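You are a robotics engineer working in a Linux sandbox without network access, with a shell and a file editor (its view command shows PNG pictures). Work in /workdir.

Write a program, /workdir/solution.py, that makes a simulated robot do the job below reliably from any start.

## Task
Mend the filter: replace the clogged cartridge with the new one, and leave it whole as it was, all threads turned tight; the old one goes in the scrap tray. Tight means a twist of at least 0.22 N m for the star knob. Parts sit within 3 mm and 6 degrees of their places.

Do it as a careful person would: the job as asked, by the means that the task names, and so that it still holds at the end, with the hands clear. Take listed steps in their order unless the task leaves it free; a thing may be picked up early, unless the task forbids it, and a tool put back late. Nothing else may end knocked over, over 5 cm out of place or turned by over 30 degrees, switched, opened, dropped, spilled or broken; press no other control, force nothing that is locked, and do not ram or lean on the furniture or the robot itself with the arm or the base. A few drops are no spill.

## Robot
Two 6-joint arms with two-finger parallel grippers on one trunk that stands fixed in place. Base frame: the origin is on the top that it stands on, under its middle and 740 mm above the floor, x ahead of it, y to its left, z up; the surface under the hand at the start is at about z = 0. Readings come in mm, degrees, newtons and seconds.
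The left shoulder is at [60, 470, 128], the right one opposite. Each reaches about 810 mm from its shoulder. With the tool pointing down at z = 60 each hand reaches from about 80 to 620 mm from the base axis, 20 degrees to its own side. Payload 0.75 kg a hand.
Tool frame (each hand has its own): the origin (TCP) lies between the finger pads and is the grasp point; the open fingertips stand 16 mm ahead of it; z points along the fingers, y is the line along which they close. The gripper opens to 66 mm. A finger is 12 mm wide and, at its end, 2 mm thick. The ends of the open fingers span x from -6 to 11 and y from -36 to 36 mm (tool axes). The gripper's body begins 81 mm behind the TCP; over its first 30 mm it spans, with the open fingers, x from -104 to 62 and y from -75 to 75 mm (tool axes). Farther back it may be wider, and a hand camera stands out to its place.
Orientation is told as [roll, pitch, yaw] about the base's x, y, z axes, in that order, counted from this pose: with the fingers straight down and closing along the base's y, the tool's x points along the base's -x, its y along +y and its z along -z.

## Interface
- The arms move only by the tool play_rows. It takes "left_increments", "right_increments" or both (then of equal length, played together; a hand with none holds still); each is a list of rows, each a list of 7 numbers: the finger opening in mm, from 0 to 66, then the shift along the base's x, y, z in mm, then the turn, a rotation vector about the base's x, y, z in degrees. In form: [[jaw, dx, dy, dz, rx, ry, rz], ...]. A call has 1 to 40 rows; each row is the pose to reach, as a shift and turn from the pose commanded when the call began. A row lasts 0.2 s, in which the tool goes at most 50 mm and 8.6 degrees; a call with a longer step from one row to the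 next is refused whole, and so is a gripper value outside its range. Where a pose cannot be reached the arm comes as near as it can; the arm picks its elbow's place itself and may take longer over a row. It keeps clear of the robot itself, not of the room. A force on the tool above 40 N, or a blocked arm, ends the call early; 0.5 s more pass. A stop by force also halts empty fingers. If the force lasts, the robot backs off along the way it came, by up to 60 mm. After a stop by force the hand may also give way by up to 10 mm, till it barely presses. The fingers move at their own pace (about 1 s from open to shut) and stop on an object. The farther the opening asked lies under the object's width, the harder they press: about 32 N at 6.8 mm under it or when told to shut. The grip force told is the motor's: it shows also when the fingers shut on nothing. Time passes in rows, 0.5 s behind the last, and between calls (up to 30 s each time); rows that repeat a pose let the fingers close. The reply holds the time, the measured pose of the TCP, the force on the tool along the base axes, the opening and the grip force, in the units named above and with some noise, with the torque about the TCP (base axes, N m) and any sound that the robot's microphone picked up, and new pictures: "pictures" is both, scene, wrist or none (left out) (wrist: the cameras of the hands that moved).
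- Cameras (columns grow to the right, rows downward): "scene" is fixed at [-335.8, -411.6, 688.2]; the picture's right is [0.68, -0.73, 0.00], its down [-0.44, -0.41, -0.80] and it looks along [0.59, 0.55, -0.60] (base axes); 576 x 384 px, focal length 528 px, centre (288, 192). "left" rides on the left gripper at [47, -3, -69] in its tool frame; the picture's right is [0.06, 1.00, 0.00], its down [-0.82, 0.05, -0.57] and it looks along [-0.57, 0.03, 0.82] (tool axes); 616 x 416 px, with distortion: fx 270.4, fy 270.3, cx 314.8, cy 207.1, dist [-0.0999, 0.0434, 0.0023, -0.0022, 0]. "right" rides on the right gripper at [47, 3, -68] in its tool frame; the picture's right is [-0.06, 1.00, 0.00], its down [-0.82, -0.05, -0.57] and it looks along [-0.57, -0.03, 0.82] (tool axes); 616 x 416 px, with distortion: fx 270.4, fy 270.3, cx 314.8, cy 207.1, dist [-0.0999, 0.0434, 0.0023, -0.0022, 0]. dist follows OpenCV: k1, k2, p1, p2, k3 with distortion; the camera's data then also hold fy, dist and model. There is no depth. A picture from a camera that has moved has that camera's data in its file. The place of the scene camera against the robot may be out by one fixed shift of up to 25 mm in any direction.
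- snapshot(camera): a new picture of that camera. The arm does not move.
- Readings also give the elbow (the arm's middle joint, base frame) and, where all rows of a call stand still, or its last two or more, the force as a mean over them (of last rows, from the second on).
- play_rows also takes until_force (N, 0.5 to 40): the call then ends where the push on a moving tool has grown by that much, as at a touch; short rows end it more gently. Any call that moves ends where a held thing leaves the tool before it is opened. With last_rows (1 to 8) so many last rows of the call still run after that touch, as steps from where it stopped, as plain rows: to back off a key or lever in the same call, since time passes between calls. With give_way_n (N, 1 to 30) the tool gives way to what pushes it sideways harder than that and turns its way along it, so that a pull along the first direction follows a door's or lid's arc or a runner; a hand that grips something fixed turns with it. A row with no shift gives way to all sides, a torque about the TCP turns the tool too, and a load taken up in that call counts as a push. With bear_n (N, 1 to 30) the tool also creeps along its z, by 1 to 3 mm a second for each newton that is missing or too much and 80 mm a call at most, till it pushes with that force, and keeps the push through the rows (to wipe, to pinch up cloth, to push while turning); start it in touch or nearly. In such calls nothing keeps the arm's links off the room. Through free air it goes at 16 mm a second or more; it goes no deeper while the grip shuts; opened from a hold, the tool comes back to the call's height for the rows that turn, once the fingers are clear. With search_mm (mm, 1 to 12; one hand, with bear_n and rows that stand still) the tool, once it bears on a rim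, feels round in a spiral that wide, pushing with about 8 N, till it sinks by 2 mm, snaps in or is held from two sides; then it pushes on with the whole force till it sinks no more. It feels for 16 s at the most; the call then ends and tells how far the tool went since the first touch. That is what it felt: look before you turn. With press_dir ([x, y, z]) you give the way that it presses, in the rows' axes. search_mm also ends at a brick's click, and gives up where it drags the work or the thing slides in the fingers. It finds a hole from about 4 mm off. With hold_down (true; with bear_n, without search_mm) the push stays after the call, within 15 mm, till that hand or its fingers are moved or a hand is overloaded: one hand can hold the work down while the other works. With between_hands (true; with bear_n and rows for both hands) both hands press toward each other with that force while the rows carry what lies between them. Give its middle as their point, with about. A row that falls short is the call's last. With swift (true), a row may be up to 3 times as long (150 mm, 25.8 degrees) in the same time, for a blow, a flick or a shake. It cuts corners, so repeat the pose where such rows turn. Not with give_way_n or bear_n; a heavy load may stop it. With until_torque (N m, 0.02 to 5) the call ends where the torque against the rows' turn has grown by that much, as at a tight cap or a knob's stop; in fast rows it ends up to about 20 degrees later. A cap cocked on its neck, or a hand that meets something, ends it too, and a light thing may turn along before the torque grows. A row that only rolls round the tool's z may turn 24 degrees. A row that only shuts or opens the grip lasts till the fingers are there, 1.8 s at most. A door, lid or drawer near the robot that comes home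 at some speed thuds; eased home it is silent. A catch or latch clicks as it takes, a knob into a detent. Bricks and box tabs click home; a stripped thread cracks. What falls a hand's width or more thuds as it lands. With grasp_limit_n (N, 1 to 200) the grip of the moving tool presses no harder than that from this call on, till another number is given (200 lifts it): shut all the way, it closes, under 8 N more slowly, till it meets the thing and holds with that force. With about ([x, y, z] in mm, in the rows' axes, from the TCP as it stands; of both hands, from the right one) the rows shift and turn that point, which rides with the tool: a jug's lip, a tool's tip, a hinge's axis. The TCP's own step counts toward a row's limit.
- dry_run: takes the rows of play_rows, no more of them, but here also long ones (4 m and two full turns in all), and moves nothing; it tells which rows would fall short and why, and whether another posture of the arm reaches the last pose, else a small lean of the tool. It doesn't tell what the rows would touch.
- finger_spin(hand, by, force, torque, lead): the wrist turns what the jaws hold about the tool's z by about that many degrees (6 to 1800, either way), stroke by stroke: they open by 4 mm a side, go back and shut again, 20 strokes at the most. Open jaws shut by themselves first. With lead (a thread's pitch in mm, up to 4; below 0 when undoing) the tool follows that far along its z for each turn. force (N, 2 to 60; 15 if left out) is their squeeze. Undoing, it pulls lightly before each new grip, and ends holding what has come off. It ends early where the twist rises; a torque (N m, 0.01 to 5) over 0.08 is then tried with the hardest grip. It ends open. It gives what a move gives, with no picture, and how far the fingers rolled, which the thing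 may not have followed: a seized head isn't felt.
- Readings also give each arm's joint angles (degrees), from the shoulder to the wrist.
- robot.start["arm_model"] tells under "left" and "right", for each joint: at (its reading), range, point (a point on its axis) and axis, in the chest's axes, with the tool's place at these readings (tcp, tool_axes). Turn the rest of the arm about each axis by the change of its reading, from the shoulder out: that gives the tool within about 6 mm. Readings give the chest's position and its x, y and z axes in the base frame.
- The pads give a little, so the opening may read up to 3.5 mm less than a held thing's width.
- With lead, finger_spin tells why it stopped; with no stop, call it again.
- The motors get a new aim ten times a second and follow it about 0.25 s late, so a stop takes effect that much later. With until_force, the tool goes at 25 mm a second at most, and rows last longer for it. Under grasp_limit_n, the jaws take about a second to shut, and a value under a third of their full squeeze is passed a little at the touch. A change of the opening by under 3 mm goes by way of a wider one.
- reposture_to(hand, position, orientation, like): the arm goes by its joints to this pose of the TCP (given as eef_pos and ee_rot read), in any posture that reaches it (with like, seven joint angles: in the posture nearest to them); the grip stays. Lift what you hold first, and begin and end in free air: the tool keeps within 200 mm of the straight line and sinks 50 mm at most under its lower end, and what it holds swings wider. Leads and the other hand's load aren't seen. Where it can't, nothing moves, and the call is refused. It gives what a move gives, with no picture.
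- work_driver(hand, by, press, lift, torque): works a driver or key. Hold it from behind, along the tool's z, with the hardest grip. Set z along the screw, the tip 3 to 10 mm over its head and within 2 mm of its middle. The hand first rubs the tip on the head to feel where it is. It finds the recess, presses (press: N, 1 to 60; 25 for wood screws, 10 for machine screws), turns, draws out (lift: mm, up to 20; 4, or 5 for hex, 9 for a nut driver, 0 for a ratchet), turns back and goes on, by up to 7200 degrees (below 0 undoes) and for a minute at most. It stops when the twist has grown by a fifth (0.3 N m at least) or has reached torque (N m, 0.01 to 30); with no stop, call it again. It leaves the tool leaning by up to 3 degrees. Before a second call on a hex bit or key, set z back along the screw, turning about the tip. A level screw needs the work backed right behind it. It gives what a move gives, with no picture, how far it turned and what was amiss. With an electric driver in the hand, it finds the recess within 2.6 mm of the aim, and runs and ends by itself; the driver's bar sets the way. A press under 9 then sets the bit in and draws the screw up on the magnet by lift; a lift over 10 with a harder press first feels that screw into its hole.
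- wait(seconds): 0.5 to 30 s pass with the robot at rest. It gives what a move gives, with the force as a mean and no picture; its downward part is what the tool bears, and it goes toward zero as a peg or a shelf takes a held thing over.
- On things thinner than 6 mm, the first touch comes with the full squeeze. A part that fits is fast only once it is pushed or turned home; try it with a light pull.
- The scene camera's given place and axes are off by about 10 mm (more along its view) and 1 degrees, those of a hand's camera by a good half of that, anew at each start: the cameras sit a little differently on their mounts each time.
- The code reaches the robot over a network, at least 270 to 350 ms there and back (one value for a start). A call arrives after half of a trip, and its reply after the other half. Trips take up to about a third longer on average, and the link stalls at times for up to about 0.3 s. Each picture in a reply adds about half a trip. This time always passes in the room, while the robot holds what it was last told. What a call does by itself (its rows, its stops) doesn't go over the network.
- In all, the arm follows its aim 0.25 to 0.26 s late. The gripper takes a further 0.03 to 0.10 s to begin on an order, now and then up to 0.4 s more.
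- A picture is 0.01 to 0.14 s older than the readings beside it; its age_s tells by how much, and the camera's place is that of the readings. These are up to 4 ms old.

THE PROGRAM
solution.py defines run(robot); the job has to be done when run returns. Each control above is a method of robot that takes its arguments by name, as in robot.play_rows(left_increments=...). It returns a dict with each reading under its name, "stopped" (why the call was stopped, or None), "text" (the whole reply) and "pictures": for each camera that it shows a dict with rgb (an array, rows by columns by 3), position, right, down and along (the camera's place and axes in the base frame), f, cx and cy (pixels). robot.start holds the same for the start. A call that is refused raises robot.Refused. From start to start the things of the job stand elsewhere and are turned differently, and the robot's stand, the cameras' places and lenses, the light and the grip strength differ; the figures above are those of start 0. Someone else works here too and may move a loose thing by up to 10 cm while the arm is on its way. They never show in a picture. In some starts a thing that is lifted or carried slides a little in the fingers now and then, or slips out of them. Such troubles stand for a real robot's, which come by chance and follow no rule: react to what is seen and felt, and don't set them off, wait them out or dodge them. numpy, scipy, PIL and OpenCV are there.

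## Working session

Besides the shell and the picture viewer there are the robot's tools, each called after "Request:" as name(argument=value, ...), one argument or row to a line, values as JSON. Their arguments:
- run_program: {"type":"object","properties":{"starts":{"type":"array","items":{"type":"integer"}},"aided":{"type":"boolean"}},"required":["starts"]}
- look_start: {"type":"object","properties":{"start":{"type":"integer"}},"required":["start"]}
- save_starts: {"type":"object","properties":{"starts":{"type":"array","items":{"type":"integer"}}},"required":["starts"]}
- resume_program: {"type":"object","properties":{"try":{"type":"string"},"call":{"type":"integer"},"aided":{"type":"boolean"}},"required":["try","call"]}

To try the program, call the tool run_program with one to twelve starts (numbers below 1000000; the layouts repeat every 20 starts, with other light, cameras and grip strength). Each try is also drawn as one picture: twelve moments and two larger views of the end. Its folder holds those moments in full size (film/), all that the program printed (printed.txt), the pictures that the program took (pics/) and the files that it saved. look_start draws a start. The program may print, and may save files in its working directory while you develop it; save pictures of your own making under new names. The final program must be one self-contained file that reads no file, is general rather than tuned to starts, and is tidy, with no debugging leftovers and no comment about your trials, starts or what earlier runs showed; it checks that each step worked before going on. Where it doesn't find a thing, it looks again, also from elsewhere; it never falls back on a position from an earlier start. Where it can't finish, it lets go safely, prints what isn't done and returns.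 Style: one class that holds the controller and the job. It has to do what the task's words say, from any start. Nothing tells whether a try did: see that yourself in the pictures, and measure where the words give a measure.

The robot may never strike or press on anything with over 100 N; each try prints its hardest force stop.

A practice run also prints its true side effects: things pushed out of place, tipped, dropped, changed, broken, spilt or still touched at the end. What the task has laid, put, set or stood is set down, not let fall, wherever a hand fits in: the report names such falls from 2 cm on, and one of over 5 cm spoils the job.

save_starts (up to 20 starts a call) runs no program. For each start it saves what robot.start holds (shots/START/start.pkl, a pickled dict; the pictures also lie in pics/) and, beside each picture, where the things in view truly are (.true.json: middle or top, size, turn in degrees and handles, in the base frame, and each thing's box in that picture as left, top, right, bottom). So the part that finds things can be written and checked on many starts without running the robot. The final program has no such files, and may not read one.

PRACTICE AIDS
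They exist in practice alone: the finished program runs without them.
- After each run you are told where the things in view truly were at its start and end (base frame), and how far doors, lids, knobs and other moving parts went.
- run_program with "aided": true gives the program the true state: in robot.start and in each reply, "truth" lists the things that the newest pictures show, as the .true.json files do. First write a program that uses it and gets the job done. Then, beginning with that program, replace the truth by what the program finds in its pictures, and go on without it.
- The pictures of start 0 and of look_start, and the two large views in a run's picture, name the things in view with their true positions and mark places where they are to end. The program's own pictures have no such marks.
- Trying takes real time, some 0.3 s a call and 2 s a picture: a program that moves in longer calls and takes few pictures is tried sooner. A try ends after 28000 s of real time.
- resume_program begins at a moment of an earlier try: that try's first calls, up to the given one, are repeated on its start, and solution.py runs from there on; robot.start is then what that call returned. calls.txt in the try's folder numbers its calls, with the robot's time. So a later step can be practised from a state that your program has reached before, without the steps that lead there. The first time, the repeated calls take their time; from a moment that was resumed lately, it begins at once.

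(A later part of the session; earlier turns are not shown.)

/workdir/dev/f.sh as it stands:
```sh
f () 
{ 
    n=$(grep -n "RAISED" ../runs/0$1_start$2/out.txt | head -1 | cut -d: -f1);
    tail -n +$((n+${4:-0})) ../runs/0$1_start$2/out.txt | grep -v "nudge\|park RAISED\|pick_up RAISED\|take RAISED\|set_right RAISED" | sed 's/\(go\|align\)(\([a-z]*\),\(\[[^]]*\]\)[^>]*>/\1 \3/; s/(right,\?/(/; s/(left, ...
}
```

Request:
run_program(
  starts=[1,2,4,5,6,8],
  aided=true,
)

```text
start 1: the program ran to its end; ended at 409 s after 195 calls; force stops 0; side effects: none; picture: runs/023_start1/film.png
truly, at the start (base frame, mm): new cartridge middle [153.0, -256.0, 45.0], turned 37.0 degrees; filter cover middle [240.0, -50.0, 110.0], turned -90.0 degrees; star knob middle [240.0, -50.0, 157.0], turned -90.0 degrees; filter scrap top [162.0, 208.0, 4.0], turned -54.0 degrees; oil filter bowl middle [240.0, -50.0, 78.0], turned -90.0 degrees; oil filter leaflet middle [503.0, -165.0, 133.0], turned -92.0 degrees; scrap tray middle [162.0, 208.0, 18.0], turned -54.0 degrees
truly, at the end (base frame, mm): new cartridge middle [153.0, -256.0, 45.0], turned 37.0 degrees; filter cover middle [240.0, -50.0, 110.0], turned -90.0 degrees; star knob middle [391.0, -473.0, 17.0], turned -94.0 degrees; filter scrap top [162.0, 208.0, 4.0], turned -54.0 degrees; scrap tray middle [162.0, 208.0, 18.0], turned -54.0 degrees; oil filter leaflet middle [503.0, -165.0, 133.0], turned -92.0 degrees
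DROP knob 45 65
knob: it is not between the fingers
knob: a joint of the right arm would be at its end
knob: a joint of the right arm would be at its end
knob: a joint of the right arm would be at its end
knob: a joint of the right arm would be at its end
knob: a joint of the right arm would be at its end
knob: a joint of the right arm would be at its end
knob: a joint of the right arm would be at its end
knob: a joint of the right arm would be at its end
knob: a joint of the right arm would be at its end
knob: a joint of the right arm would be at its end
knob: a joint of the right arm would be at its end
Stopped: the knob went wrong time and again. Not done: take off the knob, take off the cover, put the clogged cartridge in the tray, fit the new cartridge, refit the cover, tighten the knob.
clock 409.1 calls 196 cpu 71

start 2: the program ran to its end; ended at 965 s after 259 calls; force stops 0; side effects: none; picture: runs/023_start2/film.png
truly, at the start (base frame, mm): new cartridge middle [105.0, -147.0, 45.0], turned -138.0 degrees; filter cover middle [240.0, -50.0, 110.0], turned -90.0 degrees; star knob middle [240.0, -50.0, 157.0], turned -90.0 degrees; filter scrap top [256.0, 180.0, 4.0], turned -85.0 degrees; oil filter bowl middle [240.0, -50.0, 78.0], turned -90.0 degrees; scrap tray middle [256.0, 180.0, 18.0], turned -85.0 degrees; oil filter leaflet middle [540.0, 45.0, 133.0], turned -87.0 degrees
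truly, at the end (base frame, mm): new cartridge middle [105.0, -147.0, 45.0], turned -138.0 degrees; filter cover middle [344.0, -431.0, 34.0], turned 102.0 degrees; star knob middle [282.0, -283.0, 15.0], turned -110.0 degrees; clogged cartridge middle [240.0, -50.0, 67.0], turned -90.0 degrees; filter scrap top [256.0, 180.0, 4.0], turned -85.0 degrees; scrap tray middle [256.0, 180.0, 18.0], turned -85.0 degrees
Done: take off the knob
DROP cover 30 65
cover: it is not between the fingers
Stopped: the cover is not to be found. Not done: take off the cover, put the clogged cartridge in the tray, fit the new cartridge, refit the cover, tighten the knob.
clock 964.5 calls 260 cpu 436

start 4: the program ran to its end; ended at 1004 s after 504 calls; force stops 0; side effects: none; picture: runs/023_start4/film.png
truly, at the start (base frame, mm): new cartridge middle [169.0, 330.0, 45.0], turned -138.0 degrees; filter cover middle [160.0, 50.0, 110.0], turned 90.0 degrees; star knob middle [160.0, 50.0, 157.0], turned 90.0 degrees; filter scrap top [55.0, -192.0, 4.0], turned 117.0 degrees; oil filter bowl middle [160.0, 50.0, 78.0], turned 90.0 degrees
truly, at the end (base frame, mm): new cartridge middle [169.0, 330.0, 45.0], turned -138.0 degrees; filter cover middle [160.0, 50.0, 110.0], turned 90.0 degrees; star knob middle [332.0, 396.0, 15.0], turned 124.0 degrees; filter scrap top [55.0, -192.0, 4.0], turned 117.0 degrees
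DROP knob 100 20
knob: it is not between the fingers
knob: a joint of the left arm would be at its end
Stopped: the left hand gets no hold of the knob. Not done: take off the knob, take off the cover, put the clogged cartridge in the tray, fit the new cartridge, refit the cover, tighten the knob.
clock 1003.6 calls 505 cpu 69

start 5: the program ran to its end; ended at 1081 s after 322 calls; force stops 0; side effects: none; picture: runs/023_start5/film.png
truly, at the start (base frame, mm): new cartridge middle [234.0, -226.0, 45.0], turned -57.0 degrees; filter cover middle [140.0, -50.0, 110.0], turned -90.0 degrees; star knob middle [140.0, -50.0, 157.0], turned -90.0 degrees; filter scrap top [156.0, 243.0, 4.0], turned -119.0 degrees; oil filter leaflet middle [401.0, -54.0, 133.0], turned -89.0 degrees; oil filter bowl middle [140.0, -50.0, 78.0], turned -90.0 degrees; scrap tray middle [156.0, 243.0, 18.0], turned -119.0 degrees
truly, at the end (base frame, mm): new cartridge middle [234.0, -226.0, 45.0], turned -57.0 degrees; filter cover middle [392.0, -513.0, 34.0], turned 144.0 degrees; star knob middle [271.0, -431.0, 15.0], turned 161.0 degrees; clogged cartridge middle [140.0, -50.0, 67.0], turned -90.0 degrees; filter scrap top [156.0, 243.0, 4.0], turned -119.0 degrees; scrap tray middle [156.0, 243.0, 18.0], turned -119.0 degrees
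DROP knob 100 20
knob: it is not between the fingers
Done: take off the knob
DROP cover 30 -62
cover: it is not between the fingers
Stopped: the cover is not to be found. Not done: take off the cover, put the clogged cartridge in the tray, fit the new cartridge, refit the cover, tighten the knob.
clock 1080.8 calls 323 cpu 440

start 6: the program ran to its end; ended at 1077 s after 516 calls; force stops 0; side effects: none; picture: runs/023_start6/film.png
truly, at the start (base frame, mm): new cartridge middle [131.0, -239.0, 45.0], turned 119.0 degrees; filter cover middle [240.0, -50.0, 110.0], turned -90.0 degrees; star knob middle [240.0, -50.0, 157.0], turned -90.0 degrees; filter scrap top [263.0, 239.0, 4.0], turned -58.0 degrees; oil filter leaflet middle [453.0, -126.0, 133.0], turned -88.0 degrees; oil filter bowl middle [240.0, -50.0, 78.0], turned -90.0 degrees; scrap tray middle [263.0, 239.0, 18.0], turned -58.0 degrees
truly, at the end (base frame, mm): new cartridge middle [241.0, -49.0, 67.0], turned 84.0 degrees; filter cover middle [240.0, -51.0, 110.0], turned -91.0 degrees; star knob middle [240.0, -50.0, 165.0], turned 37.0 degrees; clogged cartridge middle [264.0, 238.0, 49.0], turned 117.0 degrees; scrap tray middle [263.0, 239.0, 18.0], turned -58.0 degrees; oil filter leaflet middle [453.0, -126.0, 133.0], turned -88.0 degrees
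knob: the right arm was stopped: stopped in row 22 (right hand): the held thing left the tool; the commanded pose is now the measured one
Done: take off the knob
Done: take off the cover
DROP clogged cartridge 30 -40
clogged cartridge: it is not between the fingers
Done: put the clogged cartridge in the tray
DROP new cartridge 30 -40
new cartridge: it is not between the fingers
new cartridge: the right arm was stopped: stopped in row 8 (right hand): the held thing left the tool; the commanded pose is now the measured one
Done: fit the new cartridge
Done: refit the cover
Done: tighten the knob
clock 1077.0 calls 517 cpu 105

start 8: the program ran to its end; ended at 1185 s after 570 calls; force stops 0; side effects: none; picture: runs/023_start8/film.png
truly, at the start (base frame, mm): new cartridge middle [164.0, -265.0, 45.0], turned 50.0 degrees; filter cover middle [190.0, 0.0, 110.0], turned -90.0 degrees; star knob middle [190.0, 0.0, 157.0], turned -90.0 degrees; filter scrap top [304.0, 263.0, 4.0], turned -97.0 degrees; oil filter leaflet middle [427.0, -94.0, 133.0], turned -105.0 degrees; oil filter bowl middle [190.0, 0.0, 78.0], turned -90.0 degrees; scrap tray middle [304.0, 263.0, 18.0], turned -97.0 degrees
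truly, at the end (base frame, mm): new cartridge middle [164.0, -265.0, 45.0], turned 50.0 degrees; filter cover middle [263.0, -377.0, 33.0], turned -142.0 degrees; star knob middle [286.0, -469.0, 15.0], turned -37.0 degrees; clogged cartridge middle [385.0, 477.0, 27.0], turned -71.0 degrees; filter scrap top [304.0, 263.0, 4.0], turned -97.0 degrees; scrap tray middle [304.0, 263.0, 18.0], turned -97.0 degrees
Done: take off the knob
DROP cover 30 65
cover: it is not between the fingers
Done: take off the cover
DROP clogged cartridge 25 45
clogged cartridge: it is not between the fingers
clogged cartridge: it is not where it was
clogged cartridge: a joint of the left arm would be at its end
clogged cartridge: a joint of the left arm would be at its end
clogged cartridge: a joint of the left arm would be at its end
clogged cartridge: a joint of the left arm would be at its end
clogged cartridge: a joint of the left arm would be at its end
clogged cartridge: a joint of the left arm would be at its end
clogged cartridge: a joint of the left arm would be at its end
clogged cartridge: a joint of the left arm would be at its end
Stopped: the clogged cartridge went wrong time and again. Not done: put the clogged cartridge in the tray, fit the new cartridge, refit the cover, tighten the knob.
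The left hand is not clear: a joint of the left arm would be at its end.
clock 1184.7 calls 571 cpu 139
```

```bash
cd /workdir/dev; . ./f.sh; g(){ f $1 $2 ${4:-900} | grep -v "^# [0-9]* [0-9]*s \(go \[\|set_jaws([1-9]\|ease\|align\|take\|approach(\|pick_up\|park(\|find(\)" | sed 's/search(\([a-z]*\)[a-z ]*,.*,\([0-9]*\)) ->/s \1 \2/; s/t\[[^]]*\]\(b[-0-9]*\))/\1)/' | head -$3; }; declare -f g >> f.sh; f 23 1 75 | tail -52 | grep -v search; echo; g 23 4 75
```

```text
# 125 297s take(knob,0,[-5.4 0. 25.9]t[-38.3 -0. ]b180)
# 125 297s approach(knob,0,[-5.4 0. 25.9]t[-38.3 -0. ]b180)
# 125 297s go RAISED RuntimeError a joint of the right arm would be at its end
# 125 297s approach RAISED RuntimeError a joint of the right arm would be at its end
# 125 297s recover()
# 126 303s ease() -> [ 363. -476.8 207.4]t[-0.6 0. ]b179 F[ 0.2 0.8 -1.8] w 66.0
# 127 304s set_jaws(66) -> [ 363. -476.8 207.5]t[-0.6 0. ]b179 F[-0.7 0.5 -0.2] w 66.0
# 128 306s go [ 363. -476.8 207.5] [ 363. -476.8 207.5]t[-0.6 0. ]b179 F[-0.3 0. 0.1] w 66.0
# 129 307s park(knob)
# 129 307s pick_up(knob)
# 129 307s find(knob)
# 130 307s set_right(knob)
# 130 307s has_way([ 411.7 -479.4 24.4]t[ 33.4 -21.9]b176,knob) -> False
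# 130 307s has_way([ 411.7 -479.4 24.4]t[ 33.4 -21.9]b-4,knob) -> False
# 130 307s has_way([ 412.2 -477.9 24.6]t[ 36.6 -11.3]b163,knob) -> False
# 131 307s has_way([ 412.2 -477.9 24.6]t[ 36.6 -11.3]b-17,knob) -> True
# 131 307s take(knob,0,[-5.4 0. 25.9]t[-38.3 -0. ]b180)
# 131 307s approach(knob,0,[-5.4 0. 25.9]t[-38.3 -0. ]b180)
# 131 307s go RAISED RuntimeError a joint of the right arm would be at its end
# 131 307s approach RAISED RuntimeError a joint of the right arm would be at its end
# 131 307s recover()
# 132 313s ease() -> [ 362.6 -476.9 205.8]t[-0.3 0. ]b179 F[-0.7 -0.1 -1.8] w 66.0
# 133 314s set_jaws(66) -> [ 362.8 -476.9 206. ]t[-0.3 0. ]b179 F[-1.3 -0.3 -1. ] w 66.0
# 134 315s go [ 362.8 -476.9 206. ] [ 362.9 -476.9 206.2]t[-0.3 0. ]b179 F[-0.9 0. -1.6] w 66.0
# 135 316s park(knob)
# 135 316s pick_up(knob)
# 135 316s find(knob)
# 136 316s set_right(knob)
# 136 316s has_way([ 411.3 -479.8 24.3]t[ 33.1 -22.2]b175,knob) -> False
# 136 316s has_way([ 411.3 -479.8 24.3]t[ 33.1 -22.2]b-5,knob) -> False
# 136 316s has_way([ 411.8 -478.3 24.5]t[ 36.5 -11.7]b162,knob) -> False
# 137 316s has_way([ 411.8 -478.3 24.5]t[ 36.5 -11.7]b-18,knob) -> True
# 137 316s take(knob,0,[-5.4 0. 25.9]t[-38.3 -0. ]b180)
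# 137 316s approach(knob,0,[-5.4 0. 25.9]t[-38.3 -0. ]b180)
# 137 316s go RAISED RuntimeError a joint of the right arm would be at its end
# 137 316s approach RAISED RuntimeError a joint of the right arm would be at its end
# 137 316s recover()
# 138 322s ease() -> [ 362.4 -477.2 204.5]t[-0. 0.1]b179 F[-1.7 0. -1.3] w 66.0
# 139 323s set_jaws(66) -> [ 362.6 -477.2 204.6]t[-0.1 0.1]b179 F[-1.4 1. -1.9] w 66.0
# 140 325s go [ 362.6 -477.2 205. ] [ 363. -477.3 205.3]t[-0.1 0.1]b179 F[-2. 0.4 -3.1] w 66.0
# 141 326s park(knob)
# 141 326s pick_up(knob)
# 141 326s find(knob)

# 115 267s set_jaws RAISED RuntimeError it is not between the fingers
# 115 267s recover()
# 121 279s s knob 120 (0.36,[400.1 494.9 0.1]b-5) TRUE [390. 500. 15.]
# 121 279s s knob 120 (0.34,[408.9 498.9 0.1]b25) TRUE [390. 500. 15.]
# 121 279s s knob 120 (0.35,[401.1 494.4 -0.1]b18) TRUE [390. 500. 15.]
# 121 279s s knob 120 (0.33,[394.2 491.6 -0.2]b-4) TRUE [390. 500. 15.]
# 123 286s s knob 120 (0.77,[403.2 494.6 -6.6]b52) TRUE [390. 500. 15.]
# 123 286s s knob 120 (0.80,[407.5 494.7 -1.7]b24) TRUE [390. 500. 15.]
# 123 286s set_right(knob)
# 124 286s has_way([402.7 492.5 33.2]t[-34.9 -15.8]b24,knob) -> True
# 127 298s s knob 10 (0.85,[404.9 498.7 4.9]b24) TRUE [390. 500. 15.]
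# 130 302s s knob 10 (0.84,[405.1 499. 4.9]b25) TRUE [390. 500. 15.]
# 132 306s set_jaws(0) -> [398.5 498.4 39.3]t[-34.8 -16.3]b25 F[ 0.4 -0.4 1.4] w 21.7
# 134 308s s new 125 (0.63,[174. 332.2 -0.2]b-9) TRUE [169. 330. 45.]
# 134 308s free_spot(200,290,380) -> [335.5 396.2 0. ]t[0. 0.]b-15
# 138 330s lower([340. 395. 25.9]t[-37. 9.9]b165,25)
# 138 330s go RAISED RuntimeError a joint of the left arm would be at its end
# 138 330s lower RAISED RuntimeError a joint of the left arm would be at its end
# 138 330s recover()
# 141 332s s new 125 (0.67,[174.5 331.8 0.1]b2) TRUE [169. 330. 45.]
# 141 332s free_spot() -> [326.3 367.9 0. ]t[0. 0.]b-21
# 143 341s lower([331.3 363.6 34.5]t[ 35.9 -13.6]b159,50)
# 151 355s let_go(knob)
# 160 372s s knob 120 (0.74,[324.8 363.7 -7.3]b5) TRUE [313. 368. 15.]
# 160 372s s knob 120 (0.80,[327.7 362.7 -1.6]b-21) TRUE [313. 368. 15.]
# 160 372s set_right(knob)
# 161 372s has_way([328.4 364.6 35.1]t[ 5.4 13.8]b159,knob) -> True
# 164 379s s knob 10 (0.76,[327.1 365.1 4.1]b38) TRUE [313. 368. 15.]
# 167 383s s knob 10 (0.71,[327. 365.2 4.2]b38) TRUE [313. 368. 15.]
# 168 385s set_jaws(0) -> [327.8 367.3 39.8]t[ 5.6 13.8]b158 F[-0.2 0.3 4.9] w 23.9
# 170 388s s new 125 (0.66,[174.8 331.7 0.1]b3) TRUE [169. 330. 45.]
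# 170 388s free_spot(200,290,380) -> [335.5 396.2 0. ]t[0. 0.]b-15
# 172 393s lower([345. 395.7 36.7]t[-1.3 14.8]b-175,25)
# 176 401s let_go(knob)
# 183 414s s knob 120 (0.71,[346. 387.4 -6.3]b36) TRUE [333. 392. 15.]
# 183 414s s knob 120 (0.79,[349.3 386.5 -1.8]b3) TRUE [333. 392. 15.]
# 183 414s set_right(knob)
# 184 414s has_way([349.3 386.5 35.2]t[-0. -0.]b-177,knob) -> True
# 187 421s s knob 10 (0.76,[347.5 388.7 3.7]b4) TRUE [333. 392. 15.]
# 190 425s s knob 10 (0.73,[347.4 389.4 3.7]b4) TRUE [333. 392. 15.]
# 191 428s set_jaws(0) -> [347.8 387.5 39.2]t[-0.1 0.2]b-176 F[ 0.6 -0.8 7.6] w 21.7
# 193 430s s new 125 (0.65,[174.6 331.8 0.1]b2) TRUE [169. 330. 45.]
# 193 430s free_spot(200,290,380) -> [335.5 396.2 0. ]t[0. 0.]b-15
# 195 436s lower([345.1 393.6 37. ]t[-0. -0.]b-175,25)
# 200 446s let_go(knob)
# 207 458s s knob 120 (0.74,[342.2 392.1 -5.4]b34) TRUE [332. 395. 15.]
# 207 458s s knob 120 (0.80,[347.5 390.5 -1.3]b5) TRUE [332. 395. 15.]
# 207 458s set_right(knob)
# 208 458s has_way([347.5 390.5 35.7]t[-0. -0.]b-175,knob) -> True
# 211 466s s knob 10 (0.77,[345.9 392.5 3.7]b5) TRUE [332. 395. 15.]
# 214 470s s knob 10 (0.73,[346.1 392.8 3.5]b65) TRUE [332. 395. 15.]
# 215 472s set_jaws(0) -> [346.1 392.7 40.3]t[0.1 0.2]b-175 F[ 1.8 -0.6 3.7] w 21.7
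# 217 475s s new 125 (0.65,[174.7 331.7 0.3]b3) TRUE [169. 330. 45.]
# 217 475s free_spot(200,290,380) -> [335.5 396.2 0. ]t[0. 0.]b-15
# 218 477s lower([345.1 393.6 37. ]t[-0. -0.]b-175,25)
# 223 488s let_go(knob)
# 230 500s s knob 120 (0.75,[344.6 391.7 -7.5]b34) TRUE [331. 396. 15.]
# 230 500s s knob 120 (0.80,[347.7 390.9 -1.8]b4) TRUE [331. 396. 15.]
# 230 500s set_right(knob)
# 231 500s has_way([347.7 390.9 35.2]t[-0. -0.]b-176,knob) -> True
# 234 507s s knob 10 (0.77,[345.8 393.4 3.8]b5) TRUE [331. 396. 15.]
# 236 510s s knob 10 (0.73,[345.8 393.7 2.9]b6) TRUE [331. 396. 15.]
# 237 512s set_jaws(0) -> [345.2 393.4 39.4]t[ 0.2 -0. ]b-175 F[-0.3 -0.5 2. ] w 21.7
# 239 515s s new 125 (0.63,[174.4 332.1 -0.1]b3) TRUE [169. 330. 45.]
# 239 515s free_spot(200,290,380) -> [335.5 396.2 0. ]t[0. 0.]b-15
# 240 517s lower([345.1 393.6 37. ]t[-0. -0.]b-175,25)
# 245 528s let_go(knob)
# 252 540s s knob 120 (0.72,[342.9 393.1 -4. ]b34) TRUE [333. 396. 15.]
# 252 540s s knob 120 (0.80,[349.3 391.4 -1.9]b4) TRUE [333. 396. 15.]
# 252 540s set_right(knob)
# 253 540s has_way([349.3 391.4 35.1]t[-0. -0.]b-176,knob) -> True
# 256 546s s knob 10 (0.76,[347.2 393.5 4.1]b5) TRUE [333. 396. 15.]
# 259 551s s knob 10 (0.74,[347.5 393.7 3.6]b5) TRUE [333. 396. 15.]
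# 260 554s set_jaws(0) -> [346.5 393.7 40.5]t[0.1 0. ]b-175 F[0.3 0.4 2.7] w 21.7
# 262 556s s new 125 (0.66,[174.6 331.9 0.1]b2) TRUE [169. 330. 45.]
```

```bash
cd /workdir/dev; ls; wc -l main.py; sed -n 1,420p main.py
```

```text
base.py
base2.py
bundle.py
cal0.pkl
cal1.pkl
ctl.py
drop.py
drop2.py
e1.py
e10.py
e2.py
e3.py
e30.py
e31.py
e32.py
e4.py
e5.py
e6.py
e7.py
e8.py
e9.py
ed.py
f.sh
fing.pkl
fing.py
fit0.pkl
fit0.py
fit1.pkl
fit1.py
fric.py
geo.py
kin.py
kin2.py
kin3.pkl
kin3.py
main.py
main_v1.py
main_v2.py
main_v3.py
mk.sh
mv.py
out.txt
ov.py
reach.py
replay.py
s2.sh
samp.py
show.sh
t1.py
t10.py
t11.py
t12.py
t13.py
t14.py
t15.py
t16.py
t17.py
t18.py
t19.py
t2.py
t20.py
t3.py
t4.py
t5.py
t6.py
t7.py
t8.py
t9.py
truth.pkl
util.py
v0.py
wig.py
wrap.py
1117 main.py
"""Replaces the clogged cartridge of the oil filter with the new one.

Things are found by fitting their outlines to the edges in a picture. Each arm first learns
its own joint errors from views of the filter, and is then steered by its joints, with their
friction allowed for. Poses are 4 x 4 matrices in the base frame, in mm; angles are degrees.
"""
from contextlib import suppress
from itertools import groupby, product
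from types import SimpleNamespace

import cv2
import numpy as np
from numpy.linalg import inv, norm
from scipy import ndimage
from scipy.optimize import least_squares
from scipy.spatial import cKDTree
from scipy.spatial.transform import Rotation


def frame(shift=(0, 0, 0), turn=(0, 0, 0)):
    pose = np.eye(4)
    pose[:3, :3] = cv2.Rodrigues(np.radians(np.array(turn, float)))[0]
    pose[:3, 3] = shift
    return pose


def up(height):
    return frame((0, 0, height))


def spin(angle):
    return frame(turn=(0, 0, angle))


def tip(angle):
    return frame(turn=(0, angle, 0))


def at_height(pose, height):
    return up(height - pose[2, 3]) @ pose


def turn_of(pose):
    return Rotation.from_matrix(pose[:3, :3]).as_rotvec(degrees=True)


def bearing(vector):
    return np.degrees(np.arctan2(vector[1], vector[0]))


def level(pose):
    return frame(pose[:3, 3]) @ spin(bearing(pose[:, 0]))


def apart(pose, other):
    return norm(pose[:2, 3] - other[:2, 3])


def best(finds):
    return max(finds, key=lambda find: find[0])


def moved(pose, points):
    return points @ pose[:3, :3].T + pose[:3, 3]


def ring(radius, count=48, lobe=0):
    angle = np.arange(count) * 2 * np.pi / count
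    return (radius + lobe * np.cos(6 * angle))[:, None] * np.c_[np.cos(angle), np.sin(angle)]


def oblong(length, width):
    corners = np.array([[1, -1], [1, 1], [-1, 1], [-1, -1], [1, -1]]) * [length / 2, width / 2]
    return np.vstack([np.linspace(a, b, int(norm(b - a) / 7), endpoint=False)
                      for a, b in zip(corners, corners[1:])])


def grid(count, step):
    line = (np.arange(count) - (count - 1) / 2) * step
    return np.stack(np.meshgrid(line, line, 0, indexing="ij"), -1).reshape(-1, 3)


def like(thing, **changes):
    return SimpleNamespace(**{**vars(thing), **changes})


def fallen(part, tilt, grip, rise, **changes):
    """A part tilted away from x, with the point grip mm along its axis rise mm over the origin."""
    lie = up(rise) @ tip(-tilt) @ up(-grip) @ spin(30)
    return like(part, **{"lie": lie, "grip": rise + PAD, "symmetry": 360, "doubt": 0.1, **changes})


def leaning(part, lean, sideways=0):
    """The tool's pose on a part, with the hand leaning away from x."""
    return up(part.grip - PAD) @ frame(turn=(sideways, 0, 0)) @ tip(-lean) @ up(PAD) @ DOWN


# Edges of a finger in the tool's frame, with y counted from its pad: outer, end and inner.
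FINGER = np.array([[[16.38, -20.74, -25.95], [7.89, -1.7, 16.98]],
                   [[5.96, -0.33, 18.08], [-0.23, -0.27, 18.26]],
                   [[-3.13, -0.29, 13.37], [-28.17, -7.25, -55.15]]])
BODY = np.insert(oblong(166, 150) - [21, 0], 2, -95, axis=1)
WORKSPACE = np.array([560, 690])  # how far the gripper may go ahead and to the sides
JOINTS = [0, 1, 3, 4, 5, 6]
DOWN = tip(180)
ROLLS = (0, 25, -25, 50, -50, 75, -75, 100, -100)  # turns of the hand, the handiest first

FINGERTIP = 18  # ahead of the TCP
PAD = 8         # the point of contact, ahead of the TCP
OPEN = 66
CLEAR = 168     # a foot at this height passes over the rod
LOW = 50        # and at this height over the tray and the knob
ROD = 156       # the height of the filter's rod
THREAD = 8      # the length of the knob's thread
STROKE = 240    # the turn of the knob between two grips
TIGHT = 0.5     # N m, which leaves a margin for the joints' friction
SLANT = 42      # the most that the hand can lean close above the table
FOUND = 0.3     # the least agreement of an outline with a picture

# How the inside of an outline looks beside its outside; GLINT is a thin bright line.
LIGHT, DARK, EITHER, RED, GLINT = range(5)

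# Things have their origin in the middle of their foot.
#   walls: (section, bottom, top, looks), the upright walls and flat rings that show as outlines;
#       the last of the looks is that of the top edge
#   solids: (radius, bottom, top), the cylinders that hide what is behind them
#   symmetry: the turn after which it looks the same; radius: how far it spreads on the table
#   width, grip: the width between the fingers and the height of the TCP in a grasp
#   seat, over: the foot's height in the filter, and the part that lies under it there
#   catch, play: the foot's height when the part misses the rod, and by how much it may miss it
THING = SimpleNamespace(lie=np.eye(4), symmetry=0, solids=[], seat=0, over=[], leans=(0, 20, -20), turn=0, doubt=0)
BOWL = like(
    THING, name="filter", height=ROD, radius=75, symmetry=180, solids=[(41, 13, 60), (37, 60, 80)],
    walls=[(oblong(130, 220), 5, 12.4, [DARK]), (ring(42.6), 84.4, 84.4, [LIGHT]), (ring(39.4), 84.4, 84.4, [DARK])])
NEW = like(
    THING, name="new cartridge", height=90, radius=27, width=54, grip=81, seat=22, catch=156, play=2.5,
    solids=[(25, 1, 85), (26.8, 85.2, 86.8)],
    walls=[(ring(27, 64), 85, 90, [LIGHT, EITHER]), (ring(8, 16), 90, 90, [EITHER]),
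           (ring(5.2, 12), 86.9, 86.9, [DARK]), (ring(26.6, 32), 0, 85, [EITHER])])
OLD = like(NEW, name="clogged cartridge", grip=84)
COVER = like(
    THING, name="cover", height=65, radius=44, width=40, grip=64, seat=77, over=[NEW], catch=113.5, play=1.2,
    solids=[(43.3, 8, 11), (36, 0, 35), (31, 35, 41), (18, 41, 63)],
    walls=[(ring(4.9, 16), 65, 65, [DARK]), (ring(19), 64.7, 64.7, [EITHER]), (ring(32), 42, 42, [EITHER]),
           (ring(36.9), 36, 36, [EITHER]), (ring(44), 12, 12, [LIGHT])])
KNOB = like(
    THING, name="knob", height=30, radius=22, width=38, grip=27, seat=142, over=[COVER], catch=156, play=1.2,
    symmetry=60, solids=[(11, 0, 17), (17, 17, 29)], walls=[(ring(19.7, 72, lobe=1.9), 17.7, 28.6, [RED])])
TRAY = like(THING, name="tray", height=35, radius=115, floor=4, symmetry=180,
            walls=[(oblong(170, 140), 35, 35, [GLINT])])
THINGS = [BOWL, NEW, OLD, COVER, KNOB, TRAY]

# Other looks of the things: the tray from close above, and the parts after a fall.
#   leans: how the hand may lean toward the part's top to take it, the best first
#   doubt: what is taken off the agreement, for an outline that other things mimic
#   turn, stand: how far a hand at full slant can tip it, and the height of the point held after that
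ROLLED = dict(height=54, leans=(SLANT, 0, 20, -20), turn=90, stand=70, solids=[(26, 0.5, 89.5)],
              walls=[(ring(27), 0, 90, [EITHER]), (ring(27), 5, 5, [EITHER]), (ring(27), 85, 85, [EITHER])])
TOPPLED = dict(height=40, leans=(SLANT, 0, 20, -20), stand=23, width=42,
               walls=KNOB.walls + [(ring(11.7, 32), 0, 17.7, [RED])])
VARIANTS = [
    like(TRAY, walls=[(oblong(166, 136), 0, 35, [DARK]), (oblong(160, 130)[::-1], 4, 33, [LIGHT])]),
    fallen(NEW, 90, 70, 27, **ROLLED),
    fallen(OLD, 90, 70, 27, **ROLLED),
    fallen(COVER, 14, 56, 63, height=77, leans=(14, 0, -15)),
    fallen(COVER, 121, 57, 21.5, height=85, leans=(SLANT,), turn=100, stand=66,
           walls=[(ring(radius), bottom, top, [EITHER])
                  for radius, bottom, top in ((37, 0, 0), (44, 7, 12), (36.9, 12, 36), (32, 42, 42), (20, 42, 64.5))]),
    fallen(KNOB, 180, 1, 29, leans=(SLANT, 0, 20, -20), turn=84, stand=20, width=23, symmetry=60, doubt=-0.05,
           walls=KNOB.walls + [(ring(4.6, 24), 0, 0, [DARK])]),
    fallen(KNOB, 65, 23, 20, turn=65, **TOPPLED),
    fallen(KNOB, 90, 23, 19, turn=80, **TOPPLED)]

# How far a fit may shift (x, y, z) and turn (about x, y, z) a thing from where it is expected.
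STANDING = np.array([10, 10, 3, 0.5, 0.5, 10])
HELD = np.array([5, 2, 5, 1, 8, 3])
LOOSE = np.array([15, 15, 15, 4, 4, 8])
STEADY = np.array([2, 2, 0.7, 0.15, 0.15, 1])
MOUNTED = np.array([6, 4, 6, 0.4, 0.4, 0.4])

# The likely size of an arm's errors: joints (6), height (1) and the camera's mount (6).
ARM_ERRORS = np.array([1.5, 1, 1.5, 4, 2, 4, 8, 0.7, 0.7, 1.2, 0.3, 0.3, 0.3])

# Views for calibration: (back from the filter, height, lean, roll).
TOUR = [(100, 230, 0, 0), (170, 300, 0, 0), (140, 165, 15, 0), (10, 205, 0, 80), (10, 205, 0, -80), (0, 205, 0, 0)]


class FilterRepair:
    def __init__(self, robot):
        self.robot = robot
        self.now = robot.start
        self.arms = [self.describe_arm("left", 1), self.describe_arm("right", -1)]
        self.where = {}
        self.scene_shift = np.zeros(3)

    # ---------------------------------------------------------------- kinematics

    def describe_arm(self, name, side):
        model = self.now["arm_model"][name]
        chest, tool, mount = frame(self.now["chest position"]), frame(model["tcp"]), frame((47.1, -2.8 * side, -68.8))
        tool[:3, :3] = Rotation.from_matrix(np.transpose(model["tool_axes"])).as_matrix()
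        axes, points, at, limits = (np.array(model[key])[JOINTS] for key in ("axis", "point", "at", "range"))
        return SimpleNamespace(
            name=name, side=side, axes=axes / norm(axes, axis=1)[:, None], points=moved(chest, points), at=at,
            limits=limits, tool=chest @ tool, base=at_height(frame(moved(chest, points[0])), 0),
            mount=mount @ spin(-3.43 * side) @ tip(-35.12) @ spin(90),
            errors=np.zeros(13), aim=None, jaw=OPEN, held=None, hold=None, clutter=None)

    @staticmethod
    def chain(arm, joints):
        """The tool's pose at these joint angles, and its Jacobian."""
        pose, axes, points = np.eye(4), [], []
        for axis, point, angle in zip(arm.axes, arm.points, joints - arm.at):
            axes.append(pose[:3, :3] @ axis)
            points.append(moved(pose, point))
            pose = pose @ frame(point, axis * angle) @ frame(-point)
        pose = pose @ arm.tool
        return pose, np.c_[np.radians(np.cross(axes, pose[:3, 3] - np.array(points))), axes].T

    def solve(self, arm, goal, joints):
        """The joint angles near these that put the tool at the goal."""
        for _ in range(30):
            pose, jacobian = self.chain(arm, joints)
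            change = np.linalg.solve(jacobian, np.r_[goal[:3, 3] - pose[:3, 3], turn_of(goal @ inv(pose))])
            joints = joints + change / max(1, norm(change) / 25)
            if norm(change) < 1e-3:
                return joints
        raise RuntimeError(f"the {arm.name} hand cannot reach {goal[:3, 3].round()}")

    def joints(self, arm):
        told = frame(self.now[f"{arm.name}_eef_pos"])
        told[:3, :3] = Rotation.from_euler("xyz", self.now[f"{arm.name}_ee_rot"], degrees=True).as_matrix()
        return self.solve(arm, told @ DOWN, np.array(self.now[f"{arm.name}_joint angles"])[JOINTS])

    def corrected(self, arm, joints, errors):
        """The true poses of tool and camera, given the errors of joints (6), height (1) and mount (6)."""
        tool = up(errors[6]) @ self.chain(arm, joints + errors[:6])[0]
        return tool, tool @ arm.mount @ frame(errors[7:10], errors[10:])

    def pose(self, arm):
        return self.corrected(arm, self.joints(arm), arm.errors)[0]

    def joints_for(self, arm, goal, near=None):
        """The readings at which the tool is truly at the goal."""
        if near is None:
            near = np.array([-arm.side * bearing(goal[:2, 3] - arm.base[:2, 3]), 0, 80, 0, 90, 0])
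        joints = self.solve(arm, up(-arm.errors[6]) @ goal, near + arm.errors[:6]) - arm.errors[:6]
        if np.any((joints < arm.limits[:, 0]) | (joints > arm.limits[:, 1])):
            raise RuntimeError(f"a joint of the {arm.name} arm would be at its end")
        return joints

    def easy(self, arm, goal):
        """Whether the arm gets there with some way to spare, the gripper over the table and clear of the trunk."""
        try:
            joints = self.joints_for(arm, goal)
        except RuntimeError:
            return False
        body = moved(goal, BODY)[:, :2]
        return (np.abs(arm.limits.T - joints).min() > 3 and 25 < joints[2] < 164
                and norm(body, axis=1).min() > 20 and np.all(np.abs(body) < WORKSPACE))

    def has_way(self, arm, goal, part):
        """Whether the hand can take the part there without meeting the robot or another thing."""
        for thing, place in self.others(part):
            x, y, z = (inv(goal) @ at_height(place, thing.height))[:3, 3]
            by_body = z < -65 and abs(x + 21) < 105 and abs(y) < 97
            by_finger = z < FINGERTIP and abs(x) < 45 and 30 < abs(y) < 75 - 0.45 * z
            if by_body or by_finger:
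                return False
        if not self.easy(arm, goal):
            return False
        steps = self.steps(arm, np.linspace(arm.aim, self.joints_for(arm, goal), 20))
        return "fall short" not in self.robot.dry_run(**self.rows(arm, steps))["text"]

    @staticmethod
    def facing(arm, place):
        """An upright frame at this place, with its x pointing away from the arm's base."""
        return frame(place[:3, 3]) @ spin(bearing(place[:2, 3] - arm.base[:2, 3]))

    def upright(self, arm, place, grasp):
        """An upright pose at this place for a thing that the tool holds in this grasp."""
        for angle in ROLLS:
            pose = self.facing(arm, place) @ spin(angle - bearing(grasp[:2, 1]) + 90)
            if self.easy(arm, pose @ grasp):
                return pose
        raise RuntimeError(f"the {arm.name} hand cannot reach {place[:3, 3].round()}")

    # ---------------------------------------------------------------- motion

    def settle(self, arm):
        """Aims the motors at where the arm is, so that their aim is known."""
        arm.aim = self.joints(arm)
        with suppress(self.robot.Refused):
            self.now = self.robot.reposture_to(
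                hand=arm.name, position=self.now[f"{arm.name}_eef_pos"], orientation=self.now[f"{arm.name}_ee_rot"],
                like=self.now[f"{arm.name}_joint angles"])

    def steps(self, arm, aims):
        """The shifts and turns of the tool from the motors' present aim to these."""
        start, steps = self.chain(arm, arm.aim)[0], [np.zeros(6)]
        for aim in aims:
            pose = self.chain(arm, aim)[0]
            turn = turn_of(pose @ inv(start))
            if norm(turn - steps[-1][3:]) > 180:
                turn *= 1 - 360 / norm(turn)
            steps.append(np.r_[(pose - start)[:3, 3], turn])
        return steps[1:]

    @staticmethod
    def rows(arm, steps):
        return {f"{arm.name}_increments": [[float(value) for value in (arm.jaw, *step)] for step in steps]}

    def send(self, arm, steps, aim, **options):
        reply = self.now = self.robot.play_rows(**self.rows(arm, steps), **options)
        arm.aim = aim
        if reply["stopped"] or "out of reach" in reply["text"]:
            self.settle(arm)
            if not (options and "torque" in str(reply["stopped"])):
                raise RuntimeError(f"the {arm.name} arm was stopped: {reply['stopped'] or 'out of reach'}")
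        if arm.held:
            self.check_width(arm, arm.held)

    def play(self, arm, aims):
        self.send(arm, self.steps(arm, aims), aims[-1])

    @staticmethod
    def slack(joints):
        """The least and the most by which sag and friction leave each joint off its aim."""
        upper, fore, hand = np.sin(np.radians(np.cumsum(joints[[1, 2, 4]]))) * [306, 300, 60]
        return (np.array([-0.12, 0.1, 0, -0.22, -0.28, -0.15]),
                np.array([0.12, 0.0042 * (upper + fore + hand), 0.4 + 0.0025 * (fore + hand), 0.22, 0.28, 0.15]))

    def go(self, arm, goal, pace=30, trim=False):
        """Moves in a straight line, at most pace mm a row, leading each joint by its friction."""
        def on_the_way(share):
            pose = self.corrected(arm, first + share * (last - first), arm.errors)[0]
            pose[:3, 3] = (start + share * (goal - start))[:3, 3]
            return pose

        start, first, last = self.pose(arm), self.joints(arm), self.joints_for(arm, goal)
        turn = 2 * norm(turn_of(inv(start) @ on_the_way(0.5)))
        count = int(np.ceil(1.6 * max(norm((goal - start)[:3, 3]) / pace, turn / 6))) + 1
        joints, lag, aims = first, first - arm.aim, []
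        for share in (1 - np.cos(np.linspace(0, np.pi, count + 1)[1:])) / 2:
            ahead = self.joints_for(arm, on_the_way(share), joints)
            least, most = self.slack(ahead)
            if trim:
                least, most = np.minimum(least, first - arm.aim), np.maximum(most, first - arm.aim)
            lag, joints = np.clip(lag - 3 * (ahead - joints), least, most), ahead
            aims.append(joints - lag)
        aims.append(aims[-1])
        for row in range(0, len(aims), 40):
            self.play(arm, aims[row:row + 40])

    def nudge(self, arm, goal):
        """Makes a small level shift with the wrist's joints, which stick the least."""
        joints, change = self.joints(arm), np.zeros(6)
        change[3:5] = np.linalg.solve(self.chain(arm, joints)[1][:2, 3:5], (goal - self.pose(arm))[:2, 3])
        lag, (least, most) = joints - arm.aim, self.slack(joints)
        lag = np.clip(lag - 1.5 * change, np.minimum(0.6 * least, lag), np.maximum(0.6 * most, lag))
        self.play(arm, [joints + change - lag] * 2)

    def align(self, arm, goal, within=1.0):
        for _ in range(6):
            pose = self.pose(arm)
            if abs(pose[2, 3] - goal[2, 3]) > 2.2 or apart(pose, goal) > 3 or norm(turn_of(inv(pose) @ goal)) > 2.5:
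                self.go(arm, goal, pace=8, trim=True)
            elif apart(pose, goal) > within:
                self.nudge(arm, goal)
            else:
                return

    def travel(self, arm, goal):
        """Takes the empty hand up, across above the filter's height, and down."""
        start = self.pose(arm)
        if norm((goal - start)[:3, 3]) < 4 and norm(turn_of(inv(start) @ goal)) < 2:
            return
        height = max(goal[2, 3], CLEAR + FINGERTIP + 15)
        if apart(start, goal) > 40:
            if start[2, 3] < height - 5:
                self.go(arm, at_height(start, min(height, 250)), pace=20)
            if goal[2, 3] < height - 5:
                self.go(arm, at_height(goal, height))
        self.go(arm, goal)

    def roll(self, arm, angle, **options):
        """Turns the last joint alone, anticlockwise as seen from above."""
        axis = self.chain(arm, arm.aim)[1][3:, 5]
        angle *= np.sign(axis[2])
        shares = np.linspace(0, 1, int(abs(angle) / 22) + 2)[1:]
        self.send(arm, [(0, 0, 0, *axis * angle * share) for share in shares], arm.aim + np.eye(6)[5] * angle, **options)

    def ease(self, arm):
        """Stops pushing on whatever the tool touches."""
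        joints = self.joints(arm)
        aim = joints - np.mean(self.slack(joints), axis=0)
        self.play(arm, [(arm.aim + aim) / 2, aim])

    def set_jaws(self, arm, opening):
        arm.jaw = opening
        self.play(arm, [arm.aim])

    def rest(self, arm, inward=0):
        self.travel(arm, arm.base @ spin(-arm.side * inward) @ frame((220, 0, 290)) @ DOWN)

    # ---------------------------------------------------------------- pictures

    def view_of(self, picture, camera, blanks=()):
        """A picture made ready for fitting, without what lies behind the blanks, which are polygons in space."""
        rgb = cv2.GaussianBlur(picture["rgb"].astype(np.float32), (0, 0), 0.7)
        grey, red = rgb.mean(2), (rgb[..., 0] - rgb[..., 1:].max(2)) / 2
        glint = cv2.morphologyEx(grey, cv2.MORPH_TOPHAT, np.ones((5, 5), np.uint8))
        view = SimpleNamespace(
            rgb=rgb, camera=camera, focal=np.array([picture["f"], picture.get("fy", picture["f"])]),
            centre=np.array([picture["cx"], picture["cy"]]), dist=picture.get("dist", np.zeros(5)),
            layers=np.dstack([grey, -grey, grey, red, glint]), clear=np.pad(np.ones_like(grey, np.uint8)[6:, 6:], 3))
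        for blank in blanks:
            polygon = [self.project(view, blank).astype(np.int32)]
            cv2.fillPoly(view.clear, polygon, 0)
            cv2.polylines(view.clear, polygon, True, 0, 9)
```

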